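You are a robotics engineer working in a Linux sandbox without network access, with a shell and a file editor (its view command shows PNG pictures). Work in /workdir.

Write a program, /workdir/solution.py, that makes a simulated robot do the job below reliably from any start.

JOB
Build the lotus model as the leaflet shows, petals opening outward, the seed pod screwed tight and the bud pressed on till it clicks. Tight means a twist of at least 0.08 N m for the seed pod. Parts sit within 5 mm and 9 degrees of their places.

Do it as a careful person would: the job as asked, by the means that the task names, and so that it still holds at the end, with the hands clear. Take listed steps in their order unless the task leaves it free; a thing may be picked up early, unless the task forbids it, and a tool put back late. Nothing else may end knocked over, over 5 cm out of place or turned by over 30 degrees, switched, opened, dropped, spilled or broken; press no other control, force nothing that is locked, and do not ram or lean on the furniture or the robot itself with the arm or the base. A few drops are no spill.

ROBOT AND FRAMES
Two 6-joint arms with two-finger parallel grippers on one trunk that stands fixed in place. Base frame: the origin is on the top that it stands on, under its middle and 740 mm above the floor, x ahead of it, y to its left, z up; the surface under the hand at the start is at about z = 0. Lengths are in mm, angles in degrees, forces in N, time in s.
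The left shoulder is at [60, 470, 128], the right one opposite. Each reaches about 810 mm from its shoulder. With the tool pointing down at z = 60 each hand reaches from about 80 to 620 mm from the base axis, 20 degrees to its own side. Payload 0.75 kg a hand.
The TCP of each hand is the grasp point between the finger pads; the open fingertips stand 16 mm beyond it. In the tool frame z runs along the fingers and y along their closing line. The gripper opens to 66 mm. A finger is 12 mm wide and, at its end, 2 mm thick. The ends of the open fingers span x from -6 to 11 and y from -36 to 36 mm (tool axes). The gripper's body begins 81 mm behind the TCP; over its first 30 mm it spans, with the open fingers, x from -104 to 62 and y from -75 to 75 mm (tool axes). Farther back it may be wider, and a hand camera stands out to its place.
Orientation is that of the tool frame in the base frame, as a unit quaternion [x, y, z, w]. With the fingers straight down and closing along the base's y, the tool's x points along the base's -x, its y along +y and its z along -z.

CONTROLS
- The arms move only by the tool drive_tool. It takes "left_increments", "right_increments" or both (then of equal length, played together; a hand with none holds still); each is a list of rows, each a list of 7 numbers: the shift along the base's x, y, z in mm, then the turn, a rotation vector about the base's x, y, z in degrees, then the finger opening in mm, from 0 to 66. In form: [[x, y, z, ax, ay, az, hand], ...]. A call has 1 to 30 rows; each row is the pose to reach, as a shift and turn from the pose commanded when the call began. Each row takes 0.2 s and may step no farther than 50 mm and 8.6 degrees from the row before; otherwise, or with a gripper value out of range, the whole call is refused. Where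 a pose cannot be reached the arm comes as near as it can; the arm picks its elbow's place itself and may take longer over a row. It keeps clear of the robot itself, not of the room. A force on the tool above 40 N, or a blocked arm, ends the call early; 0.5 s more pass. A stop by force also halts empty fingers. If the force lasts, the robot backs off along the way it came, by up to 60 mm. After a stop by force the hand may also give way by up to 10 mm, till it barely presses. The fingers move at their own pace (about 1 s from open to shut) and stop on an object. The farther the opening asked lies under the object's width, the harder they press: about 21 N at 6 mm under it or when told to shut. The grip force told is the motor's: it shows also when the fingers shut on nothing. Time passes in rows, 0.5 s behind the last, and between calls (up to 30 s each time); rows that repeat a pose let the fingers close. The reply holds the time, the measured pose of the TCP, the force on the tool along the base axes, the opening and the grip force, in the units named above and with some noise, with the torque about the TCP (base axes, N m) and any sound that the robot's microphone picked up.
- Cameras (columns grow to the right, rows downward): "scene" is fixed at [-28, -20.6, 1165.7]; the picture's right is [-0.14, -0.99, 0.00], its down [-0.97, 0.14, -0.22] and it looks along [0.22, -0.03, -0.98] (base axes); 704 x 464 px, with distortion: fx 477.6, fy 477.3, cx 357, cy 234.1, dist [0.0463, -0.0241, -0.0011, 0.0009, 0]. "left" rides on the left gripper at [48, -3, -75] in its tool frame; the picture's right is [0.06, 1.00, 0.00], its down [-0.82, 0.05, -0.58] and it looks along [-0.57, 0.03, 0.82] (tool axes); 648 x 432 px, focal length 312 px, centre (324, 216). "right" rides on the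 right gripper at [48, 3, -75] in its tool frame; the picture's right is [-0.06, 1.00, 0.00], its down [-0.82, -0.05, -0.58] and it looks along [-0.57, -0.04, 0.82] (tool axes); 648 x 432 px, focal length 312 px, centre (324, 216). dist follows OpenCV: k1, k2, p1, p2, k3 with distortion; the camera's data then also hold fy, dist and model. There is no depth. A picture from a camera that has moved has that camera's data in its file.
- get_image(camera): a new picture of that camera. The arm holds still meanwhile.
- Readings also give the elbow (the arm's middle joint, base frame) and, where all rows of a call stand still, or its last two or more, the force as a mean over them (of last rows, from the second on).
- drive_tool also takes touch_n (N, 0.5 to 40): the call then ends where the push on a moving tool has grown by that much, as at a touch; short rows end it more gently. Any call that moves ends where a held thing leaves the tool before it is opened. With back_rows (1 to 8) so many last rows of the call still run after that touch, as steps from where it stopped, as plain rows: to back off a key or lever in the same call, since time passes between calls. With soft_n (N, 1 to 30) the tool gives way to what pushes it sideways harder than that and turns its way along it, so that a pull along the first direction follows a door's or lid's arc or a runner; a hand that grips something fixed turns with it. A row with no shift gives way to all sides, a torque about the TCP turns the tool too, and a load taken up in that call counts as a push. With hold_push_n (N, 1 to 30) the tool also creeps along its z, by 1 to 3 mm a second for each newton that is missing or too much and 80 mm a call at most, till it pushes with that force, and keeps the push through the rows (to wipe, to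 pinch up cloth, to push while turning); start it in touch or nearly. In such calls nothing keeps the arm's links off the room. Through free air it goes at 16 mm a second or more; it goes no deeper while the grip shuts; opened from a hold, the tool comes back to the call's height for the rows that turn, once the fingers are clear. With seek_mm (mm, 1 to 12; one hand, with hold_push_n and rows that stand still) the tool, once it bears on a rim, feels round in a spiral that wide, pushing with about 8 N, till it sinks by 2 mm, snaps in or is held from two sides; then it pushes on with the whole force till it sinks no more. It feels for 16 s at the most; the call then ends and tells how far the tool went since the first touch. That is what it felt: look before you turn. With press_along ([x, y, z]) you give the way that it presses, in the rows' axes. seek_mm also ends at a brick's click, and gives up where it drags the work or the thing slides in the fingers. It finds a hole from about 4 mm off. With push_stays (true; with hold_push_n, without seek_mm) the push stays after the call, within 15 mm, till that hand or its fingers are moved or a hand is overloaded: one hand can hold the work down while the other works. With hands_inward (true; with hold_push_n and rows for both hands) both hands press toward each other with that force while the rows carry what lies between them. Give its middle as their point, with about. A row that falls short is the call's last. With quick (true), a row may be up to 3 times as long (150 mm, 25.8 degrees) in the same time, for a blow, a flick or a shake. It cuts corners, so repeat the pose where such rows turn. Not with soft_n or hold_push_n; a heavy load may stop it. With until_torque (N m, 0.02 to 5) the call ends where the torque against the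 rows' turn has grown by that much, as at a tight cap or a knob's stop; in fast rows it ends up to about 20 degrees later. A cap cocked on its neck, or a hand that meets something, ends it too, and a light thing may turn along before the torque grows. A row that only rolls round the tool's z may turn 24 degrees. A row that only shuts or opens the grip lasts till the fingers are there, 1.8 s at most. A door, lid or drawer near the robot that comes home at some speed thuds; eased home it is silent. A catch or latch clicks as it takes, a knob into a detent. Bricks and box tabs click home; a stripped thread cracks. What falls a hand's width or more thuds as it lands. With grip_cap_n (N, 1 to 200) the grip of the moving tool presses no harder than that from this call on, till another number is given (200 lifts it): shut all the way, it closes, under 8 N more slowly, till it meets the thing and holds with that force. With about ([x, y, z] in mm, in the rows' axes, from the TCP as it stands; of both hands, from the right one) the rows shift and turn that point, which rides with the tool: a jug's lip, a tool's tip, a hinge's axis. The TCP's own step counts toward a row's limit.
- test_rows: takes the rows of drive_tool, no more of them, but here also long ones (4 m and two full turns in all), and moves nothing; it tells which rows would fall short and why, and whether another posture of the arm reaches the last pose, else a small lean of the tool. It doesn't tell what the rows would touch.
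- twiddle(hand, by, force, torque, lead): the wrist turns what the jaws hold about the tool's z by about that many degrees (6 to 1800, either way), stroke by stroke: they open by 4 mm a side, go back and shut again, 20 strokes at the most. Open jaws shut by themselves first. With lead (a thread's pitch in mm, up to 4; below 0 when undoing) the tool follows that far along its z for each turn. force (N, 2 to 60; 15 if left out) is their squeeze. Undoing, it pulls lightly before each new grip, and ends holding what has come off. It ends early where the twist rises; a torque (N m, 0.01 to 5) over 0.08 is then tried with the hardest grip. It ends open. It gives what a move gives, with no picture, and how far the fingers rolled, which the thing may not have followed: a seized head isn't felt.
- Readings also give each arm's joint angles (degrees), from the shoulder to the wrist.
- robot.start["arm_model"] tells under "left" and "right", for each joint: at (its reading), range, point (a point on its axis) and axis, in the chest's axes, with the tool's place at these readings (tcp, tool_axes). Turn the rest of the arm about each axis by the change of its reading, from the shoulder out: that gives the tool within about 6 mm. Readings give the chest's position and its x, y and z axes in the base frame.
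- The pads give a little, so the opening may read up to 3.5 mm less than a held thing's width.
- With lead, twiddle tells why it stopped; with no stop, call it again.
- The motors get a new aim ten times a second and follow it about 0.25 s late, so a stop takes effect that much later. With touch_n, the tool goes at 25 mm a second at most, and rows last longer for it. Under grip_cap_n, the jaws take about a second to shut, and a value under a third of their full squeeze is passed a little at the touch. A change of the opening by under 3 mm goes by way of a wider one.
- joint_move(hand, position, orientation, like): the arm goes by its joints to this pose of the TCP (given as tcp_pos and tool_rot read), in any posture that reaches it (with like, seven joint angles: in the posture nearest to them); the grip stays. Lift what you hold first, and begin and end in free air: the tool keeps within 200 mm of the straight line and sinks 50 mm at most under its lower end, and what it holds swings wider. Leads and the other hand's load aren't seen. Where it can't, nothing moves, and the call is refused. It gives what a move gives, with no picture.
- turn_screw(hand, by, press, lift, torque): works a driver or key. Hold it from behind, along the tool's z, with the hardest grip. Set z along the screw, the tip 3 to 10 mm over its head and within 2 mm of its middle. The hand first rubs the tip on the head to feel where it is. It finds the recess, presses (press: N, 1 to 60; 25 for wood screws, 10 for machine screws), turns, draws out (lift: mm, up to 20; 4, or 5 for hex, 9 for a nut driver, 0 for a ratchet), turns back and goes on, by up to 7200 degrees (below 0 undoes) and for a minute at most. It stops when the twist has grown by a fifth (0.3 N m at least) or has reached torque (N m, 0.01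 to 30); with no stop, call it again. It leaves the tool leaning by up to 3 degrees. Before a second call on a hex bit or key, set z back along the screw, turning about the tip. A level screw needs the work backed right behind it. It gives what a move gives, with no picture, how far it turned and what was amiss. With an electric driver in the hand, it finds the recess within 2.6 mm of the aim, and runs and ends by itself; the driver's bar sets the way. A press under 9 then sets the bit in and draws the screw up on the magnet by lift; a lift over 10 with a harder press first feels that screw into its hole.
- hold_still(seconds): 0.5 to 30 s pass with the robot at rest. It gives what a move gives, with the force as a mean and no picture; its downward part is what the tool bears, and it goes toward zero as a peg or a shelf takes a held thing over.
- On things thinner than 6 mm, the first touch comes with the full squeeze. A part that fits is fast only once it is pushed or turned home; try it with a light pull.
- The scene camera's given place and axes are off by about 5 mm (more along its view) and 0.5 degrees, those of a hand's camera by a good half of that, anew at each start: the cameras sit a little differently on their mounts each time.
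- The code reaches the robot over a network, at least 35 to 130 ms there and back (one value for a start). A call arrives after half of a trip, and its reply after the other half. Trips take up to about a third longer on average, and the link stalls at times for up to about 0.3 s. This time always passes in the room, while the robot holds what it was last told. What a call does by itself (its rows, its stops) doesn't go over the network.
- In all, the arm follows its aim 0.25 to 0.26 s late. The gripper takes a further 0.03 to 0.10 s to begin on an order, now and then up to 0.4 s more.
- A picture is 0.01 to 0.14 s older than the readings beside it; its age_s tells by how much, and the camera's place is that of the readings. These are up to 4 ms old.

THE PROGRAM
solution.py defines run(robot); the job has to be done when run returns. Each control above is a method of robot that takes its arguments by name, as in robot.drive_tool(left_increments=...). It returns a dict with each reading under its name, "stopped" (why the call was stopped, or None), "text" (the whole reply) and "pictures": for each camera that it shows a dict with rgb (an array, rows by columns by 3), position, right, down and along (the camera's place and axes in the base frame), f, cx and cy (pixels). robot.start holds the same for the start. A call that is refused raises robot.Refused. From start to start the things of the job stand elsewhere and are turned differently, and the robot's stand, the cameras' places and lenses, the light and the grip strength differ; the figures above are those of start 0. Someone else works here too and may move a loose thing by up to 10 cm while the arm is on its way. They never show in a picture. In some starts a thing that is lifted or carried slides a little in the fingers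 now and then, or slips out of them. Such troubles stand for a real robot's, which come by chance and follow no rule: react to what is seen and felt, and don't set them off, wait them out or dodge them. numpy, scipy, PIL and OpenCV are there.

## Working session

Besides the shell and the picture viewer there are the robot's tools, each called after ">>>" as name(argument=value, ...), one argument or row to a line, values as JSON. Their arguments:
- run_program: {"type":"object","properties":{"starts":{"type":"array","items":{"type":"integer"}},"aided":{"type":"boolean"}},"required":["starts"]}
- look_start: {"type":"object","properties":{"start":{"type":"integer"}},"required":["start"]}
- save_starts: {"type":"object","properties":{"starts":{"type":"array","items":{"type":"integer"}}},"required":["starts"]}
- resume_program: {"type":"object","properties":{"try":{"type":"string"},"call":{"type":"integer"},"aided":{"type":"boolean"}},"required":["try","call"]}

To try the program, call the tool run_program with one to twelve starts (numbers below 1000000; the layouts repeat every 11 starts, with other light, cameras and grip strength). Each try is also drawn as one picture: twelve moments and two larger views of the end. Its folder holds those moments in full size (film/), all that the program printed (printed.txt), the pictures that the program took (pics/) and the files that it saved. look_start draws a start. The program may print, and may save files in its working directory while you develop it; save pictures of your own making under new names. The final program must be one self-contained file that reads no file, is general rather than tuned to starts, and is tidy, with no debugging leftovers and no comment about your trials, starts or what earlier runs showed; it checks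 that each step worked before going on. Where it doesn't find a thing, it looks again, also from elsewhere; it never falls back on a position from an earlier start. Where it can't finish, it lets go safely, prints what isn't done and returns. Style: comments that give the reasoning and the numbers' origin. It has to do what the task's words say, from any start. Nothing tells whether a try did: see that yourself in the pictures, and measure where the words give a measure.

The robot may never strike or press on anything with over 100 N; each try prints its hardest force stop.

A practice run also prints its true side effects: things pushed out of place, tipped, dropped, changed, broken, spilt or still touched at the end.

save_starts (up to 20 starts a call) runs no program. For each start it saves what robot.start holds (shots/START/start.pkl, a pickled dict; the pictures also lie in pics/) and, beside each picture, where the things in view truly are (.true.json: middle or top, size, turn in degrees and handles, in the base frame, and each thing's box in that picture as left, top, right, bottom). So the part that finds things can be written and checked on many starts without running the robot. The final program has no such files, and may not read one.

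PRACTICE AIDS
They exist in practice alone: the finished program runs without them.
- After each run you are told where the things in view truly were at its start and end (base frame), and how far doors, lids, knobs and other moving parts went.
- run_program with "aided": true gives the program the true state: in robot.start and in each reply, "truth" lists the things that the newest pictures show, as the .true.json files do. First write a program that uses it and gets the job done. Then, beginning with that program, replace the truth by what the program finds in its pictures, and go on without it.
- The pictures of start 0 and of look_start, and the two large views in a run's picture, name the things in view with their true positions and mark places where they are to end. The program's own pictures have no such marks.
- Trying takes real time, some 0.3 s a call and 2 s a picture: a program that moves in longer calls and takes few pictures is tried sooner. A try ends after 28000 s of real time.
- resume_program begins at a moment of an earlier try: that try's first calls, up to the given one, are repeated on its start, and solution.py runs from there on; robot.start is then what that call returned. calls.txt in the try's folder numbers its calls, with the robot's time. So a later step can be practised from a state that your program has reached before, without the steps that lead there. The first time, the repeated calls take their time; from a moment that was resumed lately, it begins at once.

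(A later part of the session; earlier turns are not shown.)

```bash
                aside = np.linalg.norm(np.cross(unit(points - eyes[k])[:, None], theirs[0] - eyes[k]), axis=2)
                shown = unhidden(eyes[k], points + 2 * unit(eyes[k] - points), shapes) & (aside > sizes).all(1)
                best = min(best, (costs[k] + 8 * (1 - shown.mean()), joints[k]), key=lambda option: option[0])
        return best[1]

''')
open(p,'w').write(s)

p='src/75_plan.py'; s=open(p).read()
cut("class Joint:","STAND_OFF, LIFT",'''class Joint:
    """How a part goes into the model: what carries it, its seats there, and the way that its foot takes.

    `mouth` is the foot's height above the seat where it enters, and `bite` the depth from which it is surely in.
    The way's points are given from the mouth, and kept in the seat's frame.
    """

    def __init__(self, carrier, seats, mouth, way=((0, 0, 24), (0, 0, 6)), bite=2.2):
        self.carrier, self.seats, self.mouth, self.bite = carrier, seats, mouth, bite
        self.way = [np.add(point, Z * mouth) for point in way]


HOLE_DEPTH, SLOT_DEPTH = 19.6, 12      # as far as the parts go in
JOINTS = {"leaf": Joint("base", [pose((*HOLES["leaf"], BASE_TOP - HOLE_DEPTH))], HOLE_DEPTH, bite=3),
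          "stem": Joint("base", [pose((*HOLES["stem"], BASE_TOP - HOLE_DEPTH)) @ turned(Z, 60 * k) for k in range(6)], HOLE_DEPTH),
          "ring": Joint("stem", [pose(Z * HUB_TOP)], POST_TOP - HUB_TOP, [(0, 0, 28), (0, 0, 6)]),
          "pod": Joint("stem", [pose(Z * POST_TOP)], STUD_TOP - POST_TOP, bite=0.8),       # the thread stops it 1.7 mm in
          "large": Joint("stem", [slot @ pose(Z * -SLOT_DEPTH) for slot in SLOTS["large"]], SLOT_DEPTH, [(6, 0, 24), (0, 0, 6)]),
          # The stamens overhang the inner slots, so a small petal comes in aslant.
          "small": Joint("stem", [slot @ pose(Z * -SLOT_DEPTH) for slot in SLOTS["small"]], SLOT_DEPTH, [(10, 0, 28), (3.5, 0, 6)]),
          "stalk": Joint("base", [pose((*HOLES["stalk"], BASE_TOP - HOLE_DEPTH))], HOLE_DEPTH, bite=3),
          "bud": Joint("stalk", [pose(Z * STALK_SHOULDER)], STALK_TOP - STALK_SHOULDER)}
''')
rep('''        self.rated = {}
''','''        self.rated = {}
        # A part that stands askew in its seat is out of the way by the time it is fitted anew.
        self.astray = [thing for thing in room.things if thing.kind == kind and not thing.holder and thing.middle[2] > 30]
''')
rep("grasp.opening - 3, margin=1.0)","grasp.opening - 3, skip=self.astray, margin=1.0)")
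rep('''            costs[k] += self.room.postures(arm, [places[k] @ pose(self.joint.way[0]) @ back], grasp.width, (self.kind, held))[0] / 2
''','''            above = places[k] @ pose(self.joint.way[0]) @ back
            costs[k] += self.room.postures(arm, [above], grasp.width, (self.kind, held), self.astray)[0] / 2
''')
rep("STAND_OFF, margin=0.5):","STAND_OFF, self.astray, 0.5):")
rep('''        found, usable = [], [grasp for grasp in grasps(self.kind) if grasp.name not in thing.spoilt]
        for opening, group in itertools.groupby(sorted(usable, key''','''        found = []
        for opening, group in itertools.groupby(sorted(grasps(self.kind), key''')
rep('''            tools[:, 2, 3] += LIFT
''','''            for failed in self.room.mishaps:
                alike = ramp(np.einsum("nij,ij->n", tools[:, :3, :3], failed[:3, :3]), 2.6, 3)      # within 35 degrees
                costs += (1.5 + 4 * alike) * (np.linalg.norm(tools[:, :3, 3] - failed[:3, 3], axis=1) < 30)
            tools[:, 2, 3] += LIFT
''')
open(p,'w').write(s)
E
cat > src/80_hands.py <<'E'


# ---------------------------------------------------------------- handling the parts

class Lost(Failed):
    """The pictures do not show a part where it should be."""

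    def __init__(self, thing):
        super().__init__("the %s is not where it was" % NAMES[thing.kind])
        self.thing = thing


BORNE_OUT = 0.45                       # right poses get a support of 0.55 to 0.95, wrong ones seldom as much as this
WIDE, NEAR = COARSE[1:] + (0.6,), COARSE[3:] + (0.6,)
# How far a pose may be off (x, y, z, turns).  In the hand a part slides along the pads and swivels between them.
LYING, IN_HAND, STEADY = [4, 4, 1.5, 3, 3, 4], [2, 1, 2, 4, 8, 4], [0.7, 0.5, 0.7, 2, 3, 2]
SLIPS = np.array([(0, 0, 0, 0, 0, 0), (0, 0, 0, 0, 7, 0), (0, 0, 0, 0, -7, 0), (0, 0, 6, 0, 0, 0), (0, 0, 2, 0, 18, 0),
                  (0, 0, 2, 0, -18, 0), (0, 0, 4, 0, 35, 0), (0, 0, 4, 0, -35, 0)], float)
EMPTY = 1.2                            # fingers that shut further hold nothing: a petal keeps them 2.8 mm apart


class Hands:
    """Takes parts up, passes them on and lets them go, each time by sight."""

    def __init__(self, room):
        self.room, self.link = room, room.link

    def sight(self, thing, views, spread, slips=SLIPS[:1], loose=()):
        """Fits a part to pictures, from further first guesses if it fits badly; tells whether they bear it out."""
        if isinstance(thing.holder, Arm) and thing.holder.opening < EMPTY:
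            raise Lost(thing)
        first, fits = thing.pose, []
        for slip in slips:
            thing.pose = turned_about(first, FINGERTIPS, slip)
            fit({thing: spread}, views, self.room.things, WIDE, loose=loose)
            fits.append((thing.support - 0.03 * slip.any(), thing.pose))
            if thing.support > 0.72:
                break
        thing.support, thing.pose = max(fits, key=lambda option: option[0])
        DEBUG('  sight', thing.kind, [round(each[0], 2) for each in fits], moved=moved(thing, first))
        DEBUG_VIEW('sight ' + thing.kind, views, [thing], self.room.things)
        if thing.support < BORNE_OUT:
            thing.pose = first
        return thing.support >= BORNE_OUT

    def approach(self, arm, thing, grasp, brushed):
        """Brings the open fingers round the part, after a look from close by."""
        room = self.room

        def way_in(length):
            path = room.way_out(arm, arm.joints_for(thing.place() @ grasp.tool), grasp.opening, length, brushed, -1.5)
            if path is None:
                raise Failed("no room to reach the %s" % NAMES[thing.kind])
            return path[-1]

        arm.gap = max(grasp.opening, 50)                 # wide open, the fingers hide less
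        room.travel(arm, way_in(STAND_OFF), rest=2)
        # In the other hand it is turned as that hand saw it, but the two arms' ideas of a place differ by up to 3 mm.
        if not self.sight(thing, [self.link.look(arm)], [2.5, 2.5, 2.5, 2, 2, 2] if thing.holder else LYING):
            raise Lost(thing)
        goal, near = thing.place() @ grasp.tool, arm.tool_at(way_in(26))
        arm.gap = grasp.opening
        arm.slide(near, speed=0.4, rest=2)
        arm.settle(near, FINGERTIPS, (2, 3, 2), 2)
        arm.slide(goal, speed=0.2, free=False)
        off = arm.settle(goal, FINGERTIPS, (1.5, 1.0, 2), 4)
        DEBUG('  at grasp', off, twist_between(goal, arm.tool))
        if off > 2.5:
            raise Failed("the fingers did not get round the %s" % NAMES[thing.kind])

    def close_on(self, arm, thing, grasp):
        """Shuts the fingers; they draw the part to their middle and square it up."""
        arm.relax(0)
        DEBUG('  gripped', grasp.name, opening=arm.opening, width=grasp.width)
        if not max(EMPTY, grasp.width - 6) < arm.opening < grasp.width + 4:
            arm.grip(grasp.opening)
            raise Failed("the fingers did not close on the %s" % NAMES[thing.kind])
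        thing.pass_to(arm)
        point, closing = apply(thing.pose, grasp.point), thing.pose[:3, :3] @ grasp.tool[:3, 1]
        thing.pose, thing.grasp = turned_about(thing.pose, point, np.r_[-point * Y, np.cross(closing, Y) / RAD]), grasp

    def pick(self, arm, thing, grasp, brushed):
        self.room.park(self.room.partner(arm))
        self.room.mishaps.append(thing.place() @ grasp.tool)        # struck out again once it has worked
        self.approach(arm, thing, grasp, brushed)
        self.close_on(arm, thing, grasp)
        arm.slide(shifted(arm.tool, Z * LIFT), rest=2)
        self.sight(thing, [self.link.look(arm)], IN_HAND, SLIPS)
        self.room.mishaps.pop()

    def hand_over(self, giver, thing, grasp, joints):
        room, taker, hold = self.room, self.room.partner(giver), thing.grasp
        if room.clearance(giver, joints, giver.opening, room.load(giver), other=taker)[0] < 20:
            room.park(taker)
        room.travel(giver, joints, rest=2)
        giver.relax()
        self.sight(thing, [self.link.look(giver)], IN_HAND, SLIPS)
        if not hands_clear(thing.pose @ grasp.tool, hold.opening, grasp.opening, 2):
            raise Failed("the %s has shifted in the hand" % NAMES[thing.kind])
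        CHECKPOINT('offer', self)
        self.approach(taker, thing, grasp, [])
        self.close_on(taker, thing, grasp)
        giver.grip(hold.opening)
        giver.slide(giver.tool @ pose(Z * -STAND_OFF), rest=2)
        views = [self.link.look(taker), self.link.look(giver)]
        self.sight(thing, views, IN_HAND, SLIPS, loose=views[1:])

    def draw_back(self, arm):
        """Takes an open hand straight out from between the parts."""
        for margin in (0.5, -1.5, -np.inf):
            path = self.room.way_out(arm, arm.joints, arm.opening, STAND_OFF, margin=margin)
            if path:
                return arm.follow(path, 0.25, rest=2)
        raise Failed("the %s hand can't draw back" % arm.name)

    def let_go(self, arm, thing, holder):
        """Opens the fingers a little and draws them back."""
        arm.relax()
        arm.grip(thing.grasp.opening - 3)
        thing.pass_to(holder)
        self.draw_back(arm)

    def set_down(self, arm, thing):
        """Puts a part on a free piece of the table, as low and as upright as it can be held."""
        room, shape = self.room, thing.shape
        spots = np.array([(x, y * arm.side, 0.0) for x in range(140, 460, 35) for y in range(0, 560, 35)])
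        others = np.vstack([apply(each.place(), each.shape.skin(12)[0]) for each in room.things if each is not thing])
        free = np.minimum(cKDTree(others[:, :2]).query(spots[:, :2])[0], 75)
        spots = spots[np.argsort(np.linalg.norm(spots - (280, 260 * arm.side, 0), axis=1) / 12 - free)[:6]]
        tools, costs = [], []
        for spot, yaw, pitch in itertools.product(spots, range(0, 360, 45), range(-30, 76, 15)):
            held = hand_pose(spot * 0, yaw, pitch) @ thing.pose
            middle, lowest = apply(held, shape.centre), apply(held, shape.corners)[..., 2].min()
            tools.append(hand_pose(spot - middle * [1, 1, 0] + Z * (room.table + 2.5 - lowest), yaw, pitch))
            costs.append((middle[2] - lowest) / 10 if thing.kind in BLADES else angle_between(held[:3, 2], Z) / 4)
        above = np.array([shifted(tool, Z * LIFT) for tool in tools])
        costs += room.postures(arm, tools, thing.grasp.opening) + room.postures(arm, above, arm.opening, room.load(arm), margin=8)
        if not np.isfinite(costs).any():
            raise Failed("no place was found to set the %s down" % NAMES[thing.kind])
        room.park(room.partner(arm))
        room.travel(arm, arm.joints_for(above[np.argmin(costs)]))
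        arm.slide(tools[np.argmin(costs)], speed=0.15, free=False)
        self.let_go(arm, thing, None)


# ---------------------------------------------------------------- putting a part in

# A mouth catches a part from about 1 mm off, while sight errs by 0.4 mm and a move by 0.7 mm.  So the first
# pecks aim at its middle, and later ones go round it in case sight is further off.
PECKS = [0 * X] * 3 + [1.1 * flat(90 + 144 * k) for k in range(5)] + [0 * X] + [2 * flat(90 + 154 * k) for k in range(7)]
PLAY = [0.3, 0.3, 0.4, 1.2, 1.2, 1.5]  # how a stem or stalk moves in its hole
SEATED = [1, 1, 2.5, 4, 4, 4]
TIGHT = 0.11                           # N m: the 0.08 asked for, and a margin for the motors' rough sense of torque
POD_REACH = 522                        # with the fingers straight down over the stem an arm gives out at about 550 mm


def sits_right(thing):
    """Well within the 5 mm and 9 degrees that the job allows."""
    off = inverse(thing.seat) @ thing.pose
    turn = norm(turn_of(off[:3, :3])) if thing.kind in BLADES else angle_between(off[:3, 2], Z)
    DEBUG('  sits', thing.kind, thing.support, thing.seen, off[:3, 3], turn_of(off[:3, :3]))
    return norm(off[:3, 3]) < 3.5 and turn < 7.5


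class Fitting:
    """One attempt to put a held part into its seat, while the other hand's camera watches from the side."""

    def __init__(self, hands, arm, thing, seat):
        self.hands, self.room, self.link = hands, hands.room, hands.link
        self.arm, self.thing, self.seat, self.joint = arm, thing, seat, JOINTS[thing.kind]
        self.base, self.carrier = self.room.the("base"), self.room.the(self.joint.carrier)
        self.riders = [other for other in self.room.things if other.holder is self.carrier and other.kind == "pod"]
        self.watcher, self.shift = None, np.zeros(3)
        self.drag = self.way_nearer() if thing.kind == "stem" else 0 * X

    def tool_for(self, foot):
        """The tool's pose that puts the part upright with its foot at this point of the seat's frame."""
        return self.carrier.place() @ self.seat @ pose(foot) @ inverse(self.thing.pose)

    def foot(self):
        """Where the part's foot is, in the seat's frame."""
        return (inverse(self.carrier.place() @ self.seat) @ self.thing.place())[:3, 3]

    def way_nearer(self):
        """How to shift the base, by 40 mm at most, so that an arm can screw the pod on from straight above."""
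        hole = (self.base.pose @ self.seat)[:3, 3]
        rim = apply(self.base.pose, lathe([(100, 6), (100, 20)], 96, squash=0.76).reshape(-1, 3))
        shifts = np.array([0 * X] + [length * flat(angle) for length in (10, 20, 30, 40) for angle in range(90, 271, 15)])
        free = self.room.gaps(rim + shifts[:, None], np.zeros(len(rim)), [each for each in self.room.things if self.base in each.carriers()])
        far = cdist((hole + shifts)[:, :2], [arm.shoulder[:2] for arm in self.room.arms]).min(1)
        costs = np.maximum(far - POD_REACH, 0) + 0.3 * np.linalg.norm(shifts, axis=1) + shifts.any(1) * (5 + 25 * ramp(free, 6, 2))
        return shifts[costs.argmin()]

    def take_places(self):
        """The working hand goes above the seat, and the other to where it sees the part come down."""
        arm, room, thing, other = self.arm, self.room, self.thing, self.room.partner(self.arm)
        room.park(other)
        room.travel(arm, arm.joints_for(self.tool_for(self.joint.way[0])))
        at_mouth, seated = (arm.joints_for(self.tool_for(Z * height)) for height in (self.joint.mouth, 0))
        last = arm.joints_for(shifted(arm.tool_at(seated), self.drag))
        busy = [at_mouth, arm.joints, seated, last] + (room.way_out(arm, last, 44, STAND_OFF, margin=-np.inf) or [])[-1:]
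        if thing.kind == "pod":
            busy += [np.r_[joints[:5], roll] for joints in (seated, busy[-1]) for roll in range(-165, 166, 30)]
        where, points = arm.tool_at(at_mouth) @ thing.pose, thing.shape.skin(4)[0]
        low = points[points[:, 2] < 16]
        points = np.vstack([low[::len(low) // 20], thing.shape.probes[thing.shape.probes[:, 2] < 60]])
        face = where[:3, :3] @ BLADES[thing.kind].cut(0.4, [0])[1] if thing.kind in BLADES else None
        post = room.lookout(other, apply(where, points), busy, face)
        DEBUG('lookout', post, drag=self.drag)
        if post is not None:
            self.watcher, other.gap = other, 66
            room.travel(other, post)
        self.link.drive({each: [each.joints - each.sag(each.joints)] * 3 for each in room.arms}, free=False)

    def look(self):
        views = [self.link.look(arm) for arm in (self.arm, self.watcher) if arm]
        for view in views[1:]:
            view.shift = self.shift
        return views

    def watch(self, views, spread, shifted_by=0.7, rounds=NEAR):
        """Fits part and model to the same pictures, so that the arms' and the cameras' errors drop out."""
        model = {self.carrier: PLAY, self.base: np.multiply([1, 1, 0.6, 0.1, 0.1, 0.6], shifted_by)}
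        spreads = {self.thing: spread, **model} if spread else model
        firsts = [thing.pose for thing in spreads]
        fit(spreads, views, self.room.things, rounds, self.riders, views[1:])
        self.shift = views[-1].shift
        DEBUG('  watch', *['%.2f' % thing.support for thing in spreads], foot=self.foot(), held=moved(list(spreads)[0], firsts[0]), base=moved(self.base, firsts[-1])[[0, 1, 2, 5]], shift=self.shift.round(1))
        DEBUG_VIEW('watch ' + self.thing.kind, views, list(spreads), self.room.things)
        # The glossy base shows few edges, and much of it is often hidden.
        if self.carrier.support < (0.33 if self.carrier is self.base else BORNE_OUT):
            for thing, first in zip(spreads, firsts):
                thing.pose = first
            raise Lost(self.carrier)

    def locate(self):
        """The part may have slid on the way here, and the model may have been moved."""
        views = self.look()
        self.watch(views, None, 4, COARSE)
        if not self.hands.sight(self.thing, views, IN_HAND, SLIPS, views[1:]):
            raise Lost(self.thing)
        self.watch(views, STEADY)

    def follow(self):
        """Like locate, for a part that has only been touched."""
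        views = self.look()
        self.hands.sight(self.thing, views, IN_HAND, SLIPS[:3], views[1:])
        self.watch(views, STEADY)
        if self.thing.support < BORNE_OUT - 0.1:
            raise Lost(self.thing)

    def move(self, *feet, **options):
        return self.arm.slide(*[self.tool_for(foot) for foot in feet], speed=0.08, **options)

    def is_in(self, depth):
        foot = self.foot()
        return foot[2] < self.joint.mouth - depth and norm(foot[:2]) < 2

    def enter(self):
        """Pecks at the mouth, lightly and without sliding on it, till the part goes in."""
        mouth, poise = self.joint.mouth, self.joint.way[-1]
        for count, aim in enumerate(PECKS):
            self.move(aim + poise, rest=1)
            if count % 2 or not count or self.thing.kind in BLADES:
                self.follow()
            self.move(aim + Z * (mouth + 2), aim + Z * (mouth - 4.5), free=False)
            DEBUG('  peck', count, aim[:2], felt=self.foot())
            if self.foot()[2] < mouth - self.joint.bite / 2:
                self.follow()
                if self.is_in(self.joint.bite) and (self.thing.kind in ("pod", "bud") or self.push_home()):
                    return
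            self.withdraw(2)
        raise Failed("the %s would not go in" % NAMES[self.thing.kind])

    def withdraw(self, height):
        """Straight up, till the foot is that high above the mouth."""
        rise = self.joint.mouth + height - self.foot()[2]
        if rise > 3:
            self.arm.slide(shifted(self.arm.tool, Z * rise), speed=0.1, free=False)

    def push_home(self):
        """The parts slide in freely, so a few newtons will do."""
        self.move(Z * -1.5, free=False)
        for _ in range(3):
            self.follow()
            if self.is_in(self.joint.mouth - 1.6):
                return True
            self.arm.lean_on(self.tool_for(Z * max(-1, self.foot()[2] - 4)))
        return False

    def click_home(self):
        """Presses harder by some 4 N at a time, up to about 35 N."""
        self.move(Z * -1, free=False)
        for _ in range(9):
            DEBUG('  pressing', self.foot(), self.link.heard)
            if "click" in self.link.heard:
                return
            self.arm.lean_on(self.tool_for(Z * (self.foot()[2] - 3)))
        if "click" not in self.link.heard:
            raise Failed("the bud did not click")

    def screw_home(self):
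        """Turns the pod down in strokes of the wrist, some eight of 300 degrees, and then tightens it."""
        arm, thing = self.arm, self.thing
        for stroke in range(16):
            aims = [np.r_[arm.aim[:5], each[5]] for each in arm.paced([np.r_[arm.joints[:5], 150]])]
            stopped = self.link.drive({arm: aims}, free=False, may_stop=True, until_torque=0.06)["stopped"]
            DEBUG('  stroke', stroke, arm.joints[5], self.foot(), arm.opening)
            if stopped:
                self.watch(self.look(), STEADY, 1.5, WIDE)
                if self.is_in(self.joint.mouth - 1.5):
                    break
            arm.relax(44, grip_cap_n=200)
            thing.pass_to(self.carrier)
            arm.follow([np.r_[arm.joints[:5], -150]], rest=1)
            self.watch(self.look(), [0.5, 0.5, 1, 1, 1, 0.1], 1.5)
            if not self.is_in(self.joint.bite):
                raise Lost(thing)
            upright = self.carrier.place() @ pose(thing.pose[:3, 3])
            goal = min((upright @ turned(Z, yaw) @ thing.grasp.tool for yaw in range(360)), key=lambda tool: -tool[:3, 0] @ arm.tool[:3, 0])
            arm.settle(goal, FINGERTIPS, (0.9, 1.5, 1.5), 4)
            arm.relax(0, grip_cap_n=8)
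            thing.pass_to(arm)
            thing.pose = shifted(thing.pose, -apply(thing.pose, thing.grasp.point) * Y)
        else:
            raise Failed("the seed pod does not come down on its thread")
        CHECKPOINT('snug', self)
        for _ in range(3):
            reply = self.link.call("twiddle", hand=arm.name, by=60, force=15, torque=TIGHT, lead=1.0)
            DEBUG('  twiddle', reply['stopped'])
            arm.forget_aim()
            arm.grip(44, grip_cap_n=200)
            if "rose to the torque" in str(reply["stopped"]):
                return
        raise Failed("the seed pod does not get tight")

    def run(self):
        """Tells whether the pictures show the part in its seat afterwards."""
        arm, thing = self.arm, self.thing
        self.take_places()
        CHECKPOINT('hover', self)
        self.locate()
        self.link.heard = ""
        try:
            self.enter()
            if thing.kind == "bud":
                self.click_home()
        except Failed:
            self.withdraw(4)
            self.move(self.joint.way[0])
            raise
        if thing.kind == "pod":
            self.screw_home()
        if self.drag.any():
            start = arm.tool
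            arm.slide(shifted(start, self.drag), speed=0.08, free=False)
            self.base.pose = shifted(self.base.pose, (arm.tool - start)[:3, 3] * [1, 1, 0])
        self.hands.let_go(arm, thing, self.carrier)
        thing.pose = thing.seat = self.seat
        self.watch(self.look(), SEATED, 4 if self.drag.any() or thing.kind == "pod" else 1.5, WIDE)
        return sits_right(thing) and thing.support > BORNE_OUT
E
cat > src/90_job.py <<'E'


# ---------------------------------------------------------------- the job

ORDER = ["leaf", "stem", "ring", "pod"] + ["large"] * 6 + ["small"] * 6 + ["stalk", "bud"]       # as on the leaflet
TALL = ("base", "leaf", "stem", "stalk")
TABLE = np.array([(0, -680, 0), (660, 680, 150)])


def less(kinds, things):
    """The list of kinds with one entry struck out for each of the things."""
    return list((collections.Counter(kinds) - collections.Counter(thing.kind for thing in things)).elements())


class Builder:
    def __init__(self, robot):
        self.link = Link(robot)
        self.room = Room(self.link)
        self.hands = Hands(self.room)
        self.doubted = []               # mounted parts that are to be looked at from all sides

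    def mounted(self):
        return [thing for thing in self.room.things if thing.seat is not None]

    def undone(self):
        return less(ORDER, self.mounted())

    def missing(self):
        """The kinds of the parts whose place is not known."""
        return less(["base"] + ORDER, self.room.things)

    def find(self, views, low, high):
        things = self.room.things
        for tall in (True, False):
            wanted = [kind for kind in self.missing() if (kind in TALL) == tall]
            if wanted:
                things += search(wanted, views, things, np.maximum(low, TABLE[0]), np.minimum(high, [*TABLE[1, :2], 150 if tall else 80]))
        DEBUG('found; missing', self.missing())

    def take_stock(self):
        room, views = self.room, survey(self.link)
        points = calibrate(room.arms, views)
        for arm in room.arms:
            arm.white = table_colour([view for view in views if view.arm is arm])
        room.things.append(find_leaflet(points, views))
        room.things += search(["left tray", "right tray", *TALL], views, room.things, *TABLE)
        self.find(views, *TABLE)
        # The table stands in a corner of the room, and the trays keep their places on it.
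        trays = np.array([thing.pose[:3, 3] for thing in room.things if "tray" in thing.kind])
        room.table, room.right_wall, room.back_wall = trays[:, 2].mean(), trays[:, 1].min() - 405, trays[:, 0].mean() + 400
        DEBUG('stock', *['%s %s %.2f' % (t.kind, t.middle.round().astype(int).tolist(), t.support) for t in room.things[3:]])

    def tour(self, arm, stops):
        """Pictures from those of the joint angles that the arm can get to."""
        room, views = self.room, []
        room.park(room.partner(arm))
        if not room.held_by(arm):
            arm.gap = 66
        for joints in stops:
            if within_range(joints) and room.clearance(arm, joints, 66, room.load(arm), other=room.partner(arm))[0] > 14:
                room.travel(arm, joints, rest=2)
                views.append(self.link.look(arm))
        return views

    def photograph(self, spot, distance, count):
        """Pictures of a spot from several sides, by the free hand that gets round it best."""
        tours = [(arm, self.room.viewpoints(arm, spot, distance, count)) for arm in self.room.arms if not self.room.held_by(arm)]
        return self.tour(*max(tours, key=lambda option: len(option[1]) - norm(option[0].shoulder - spot) / 300))

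    def look_for(self, spot):
        """Looks for the missing parts round a spot: a part that is moved or falls stays within some 100 mm."""
        spot = np.clip(spot * [1, 1, 0], (100, -560, 0), (520, 560, 0))
        self.find(self.photograph(spot, 290, 5), spot - [170, 170, 0], spot + 170)

    def look_everywhere(self):
        views = [view for arm in self.room.arms for view in self.tour(arm, [arm.joints_for(mirrored(arm, *place)) for place in SURVEY])]
        self.find(views, *TABLE)
        if self.missing() and self.room.the("base"):
            self.look_for(self.room.the("base").middle)

    def inspect(self, things):
        """Looks at the model from all sides; those of the things that don't sit right count as loose or missing again."""
        room, base = self.room, self.room.the("base")
        views = self.photograph(base.middle + Z * 60, 300, 5)
        model = [thing for thing in room.things if base in thing.carriers()]
        posts = {thing: PLAY for thing in model if thing.holder is base and thing not in things}
        fit({base: [5, 5, 2, 0.3, 0.3, 3], **posts}, views, room.things, COARSE + (0.6,))
        DEBUG('inspect base', base.support)
        if base.support < 0.4:
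            rest = [thing for thing in room.things if thing not in model]
            for found in search(["base"], views, rest, base.middle * [1, 1, 0] - [220, 220, 0], base.middle + [220, 220, 40]):
                # Once parts stand in its holes, its two ends are told apart by how it lay before.
                flip = 180 * (len(model) > 1 and found.pose[:3, 0] @ base.pose[:3, 0] < 0)
                base.pose = found.pose @ turned(Z, flip)
                fit({base: [3, 3, 1, 0.3, 0.3, 2], **posts}, views, room.things, WIDE)
            if base.support < 0.4:
                raise Failed("the base was not found again")
        for thing in sorted(things, key=lambda each: ORDER.index(each.kind)):
            thing.pose = thing.seat
            fit({thing: SEATED}, best_views(views, thing, room.things, 3) or views, room.things, WIDE)
            DEBUG_VIEW('inspect %s %d' % (thing.kind, things.index(thing)), best_views(views, thing, room.things, 2), [thing], room.things)
            bears_others = any(other.holder is thing for other in model)
            if thing.support < 0.33 and thing.seen > 40 and not bears_others:
                room.things.remove(thing)
            elif not sits_right(thing) and thing.support > 0.55 and not bears_others:
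                thing.pass_to(None)
        self.doubted = []
        if self.missing():
            self.find(views, base.middle * [1, 1, 0] - [220, 220, 0], base.middle + 220)

    def mount(self, kind):
        room = self.room
        if not room.the(kind) or kind in self.missing() and not any(each.kind == kind and each.seat is None for each in room.things) or not room.the("base"):
            self.look_everywhere()
        loose = [thing for thing in room.things if thing.kind == kind and thing.seat is None]
        if not loose or not room.the("base"):
            raise Failed("the %s was not found" % NAMES[kind if room.the("base") else "base"])
        planner = Planner(room, kind)
        thing = next((thing for thing in loose if thing.holder), None)
        if thing is None:
            arm, thing, grasp, brushed = planner.first_step(loose)
            self.hands.pick(arm, thing, grasp, brushed)
        for _ in range(4):
            arm = thing.holder
            cost, seat = planner.best_seat(arm, thing.pose, thing.grasp)
            onward, grasp, joints = planner.relay(arm, thing.pose, thing.grasp) if cost > HANDOVER + 3 else (np.inf, None, None)
            DEBUG('next', arm.name, fit=cost, relay=onward, grasp=grasp and grasp.name, at=grasp and arm.tool_at(joints)[:3, 3].round())
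            if onward < cost:
                self.hands.hand_over(arm, thing, grasp, joints)
            elif seat is not None:
                if not Fitting(self.hands, arm, thing, seat).run():
                    self.doubted.append(thing)
                return
        raise Failed("the %s can't be fitted as it is held" % NAMES[kind])

    def recover(self, lost, start_afresh):
        """Gets the hands clear, finds out what they still hold, and looks again for what has gone astray."""
        room, astray = self.room, []
        for thing in room.things:
            if isinstance(thing.holder, Thing) and thing.seat is None:       # left between two strokes
                thing.pass_to(None)
        for arm in sorted(room.arms, key=lambda each: room.held_by(each) is not None):
            thing = room.held_by(arm)
            arm.relax(0 if thing else max(arm.gap, arm.opening + 10), grip_cap_n=200)
            if thing and arm.opening < EMPTY:
                thing.pass_to(None)
                astray.append(thing)
            elif thing and (start_afresh or thing is lost):
                self.hands.set_down(arm, thing)
                astray.append(thing)
            elif not thing and room.clearance(arm, arm.joints, arm.opening, other=room.partner(arm))[0] < 15:
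                self.hands.draw_back(arm)
        if lost and (lost.kind == "base" or lost.seat is not None):
            self.inspect([thing for thing in self.mounted() if thing is lost])
        elif lost and lost not in astray:
            astray.append(lost)
        for thing in astray:
            room.things.remove(thing)
            self.look_for(thing.middle)

    def build(self):
        """Mounts part after part, and at the end looks the whole model over."""
        in_a_row, checks = 0, 2
        for _ in range(70):
            CHECKPOINT('before_%s' % (self.undone() + ['end'])[0], self)
            try:
                if self.doubted:
                    self.inspect(self.doubted)
                elif self.undone():
                    self.mount(self.undone()[0])
                    in_a_row = 0
                elif checks:
                    checks -= 1
                    self.inspect(self.mounted())
                    checks *= bool(self.undone())
                else:
                    return
            except Failed as trouble:
                DEBUG('TROUBLE', trouble, trace=True)
                in_a_row += 1
                if in_a_row > 9:
                    raise
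                with contextlib.suppress(Failed):       # the next attempt shows what is still amiss
                    self.recover(trouble.thing if isinstance(trouble, Lost) else None, in_a_row % 3 == 0)

    def stand_back(self):
        """Sets down whatever is still held and takes both hands away from the model."""
        for arm in self.room.arms:
            with contextlib.suppress(Failed):
                if self.room.held_by(arm):
                    self.hands.set_down(arm, self.room.held_by(arm))
        for arm in self.room.arms * 2:                  # one may have to wait for the other
            with contextlib.suppress(Failed):
                self.room.park(arm)


def run(robot):
    builder = Builder(robot)
    try:
        builder.take_stock()
        builder.build()
    except Failed as trouble:
        print("Stopped: %s." % trouble)
    finally:
        builder.stand_back()
    undone = collections.Counter(builder.undone())
    print("Not mounted: " + ", ".join("%s (%d)" % (NAMES[kind], count) for kind, count in undone.items()) if undone else "The lotus is built.")
E
python3 - <<'E'
p='/workdir/src/00_head.py'; s=open(p).read()
s=s.replace("import functools","import collections\nimport contextlib\nimport functools"); open(p,'w').write(s)
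p='/workdir/src/20_arm.py'; s=open(p).read()
a=s.index("    def relax(self):"); b=s.index("    def grip(self")
s=s[:a]+'''    def relax(self, gap=None, **options):
        """Takes the aim back to where the arm is, so that it neither presses nor creeps on; then moves the fingers."""
        self.link.drive({self: [self.joints - self.sag(self.joints)]}, free=False)
        if gap is not None:
            self.grip(gap, **options)

'''+s[b:]
s=s.replace("def lean_on(self, tool, share=1.0):","def lean_on(self, tool):").replace("missing * share * k / 3","missing * k / 3")
open(p,'w').write(s)
p='/workdir/dev.py'; s=open(p).read()
a=s.index("def dev_run"); b=s.index("VERBOSE = False")
s=s[:a]+'''_run = run
def dev_run(robot):
    import resource
    robot = Recorder(robot)
    try: _run(robot)
    except Exception: _tb.print_exc(file=_LOG); print(_tb.format_exc()[-300:])
    DEBUG('END', cpu=_time.process_time(), mb=resource.getrusage(0).ru_maxrss // 1024)
run = dev_run
_recover = Builder.recover
def _logged(s, *a):
    try: _recover(s, *a)
    except Failed as e: DEBUG('TROUBLE in recover', e, trace=True); raise
Builder.recover = _logged

'''+s[b:]
s=s.replace("T = th.place(view); p, a, k","T = shifted(th.place(view), view.shift * (view.arm not in th.carriers())); p, a, k")
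s=s.replace("A = Arm.__new__(Arm); T0","A = Arm.__new__(Arm); A.shoulder = sh; A.extra_friction = 0; T0")
s=s.replace("    im = cv2.resize(view.rgb, None, fx=2","    if NOVIEW: return\n    im = cv2.resize(view.rgb, None, fx=2").replace("_LAST = {}","_LAST = {}; NOVIEW = False")
open(p,'w').write(s)
E
echo "" > exp/full.py; sed -i 's/w.white=None$/w.white=None; w.shift=np.zeros(3)/' exp/h0.py; python3 build.py exp/full.py; python3 -m pyflakes exp/S.py 2>/dev/null | head; grep -n "slide_to" src/*; sed -i 's/^G\[.run.\](fake)/G["Fitting"].screw_home=lambda s:0; G["Fitting"].click_home=lambda s:0\nG["run"](fake)/' exp/dry.py; export OMP_NUM_THREADS=1 OPENBLAS_NUM_THREADS=1; time python3 exp/dry.py 009_start11 63; grep -v "^.\{10\}   " /tmp/dry/log.txt | cut -c1-150 | tail -12
```

```text
 2079, in run
    self.take_places()
    ~~~~~~~~~~~~~~~~^^
  File "/workdir/solution.py", line 1945, in take_places
    points = np.vstack([low[::len(low) // 20], thing.shape.probes[thing.shape.probes[:, 2] < 60]])
                        ~~~^^^^^^^^^^^^^^^^^^
ValueError: slice step cannot be zero

    self.mount(self.undone()[0])
    ~~~~~~~~~~^^^^^^^^^^^^^^^^^^
  File "/workdir/solution.py", line 2231, in mount
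    if not Fitting(self.hands, arm, thing, seat).run():
           ~~~~~~~~~~~~~~~~~~~~~~~~~~~~~~~~~~~~~~~~~^^
  File "/workdir/solution.py", line 2079, in run
    self.take_places()
    ~~~~~~~~~~~~~~~~^^
  File "/workdir/solution.py", line 1945, in take_places
    points = np.vstack([low[::len(low) // 20], thing.shape.probes[thing.shape.probes[:, 2] < 60]])
ValueError: slice step cannot be zero
 213   309 END cpu=47.21 mb=242
real	0m47.905s
user	0m46.305s
sys	0m1.007s
```

```bash
cd /workdir && ls && wc -l src/*
```

```text
build.py
dev.py
exp
pics
runs
shots
solution.py
src
start0
v
    27 src/00_head.py
    84 src/10_geometry.py
   313 src/20_arm.py
   212 src/30_calib.py
   113 src/40_shape.py
   102 src/45_parts.py
   225 src/50_seeing.py
   179 src/55_finding.py
   237 src/60_room.py
    91 src/70_grasps.py
   156 src/75_plan.py
   361 src/80_hands.py
   207 src/90_job.py
  2307 total
```

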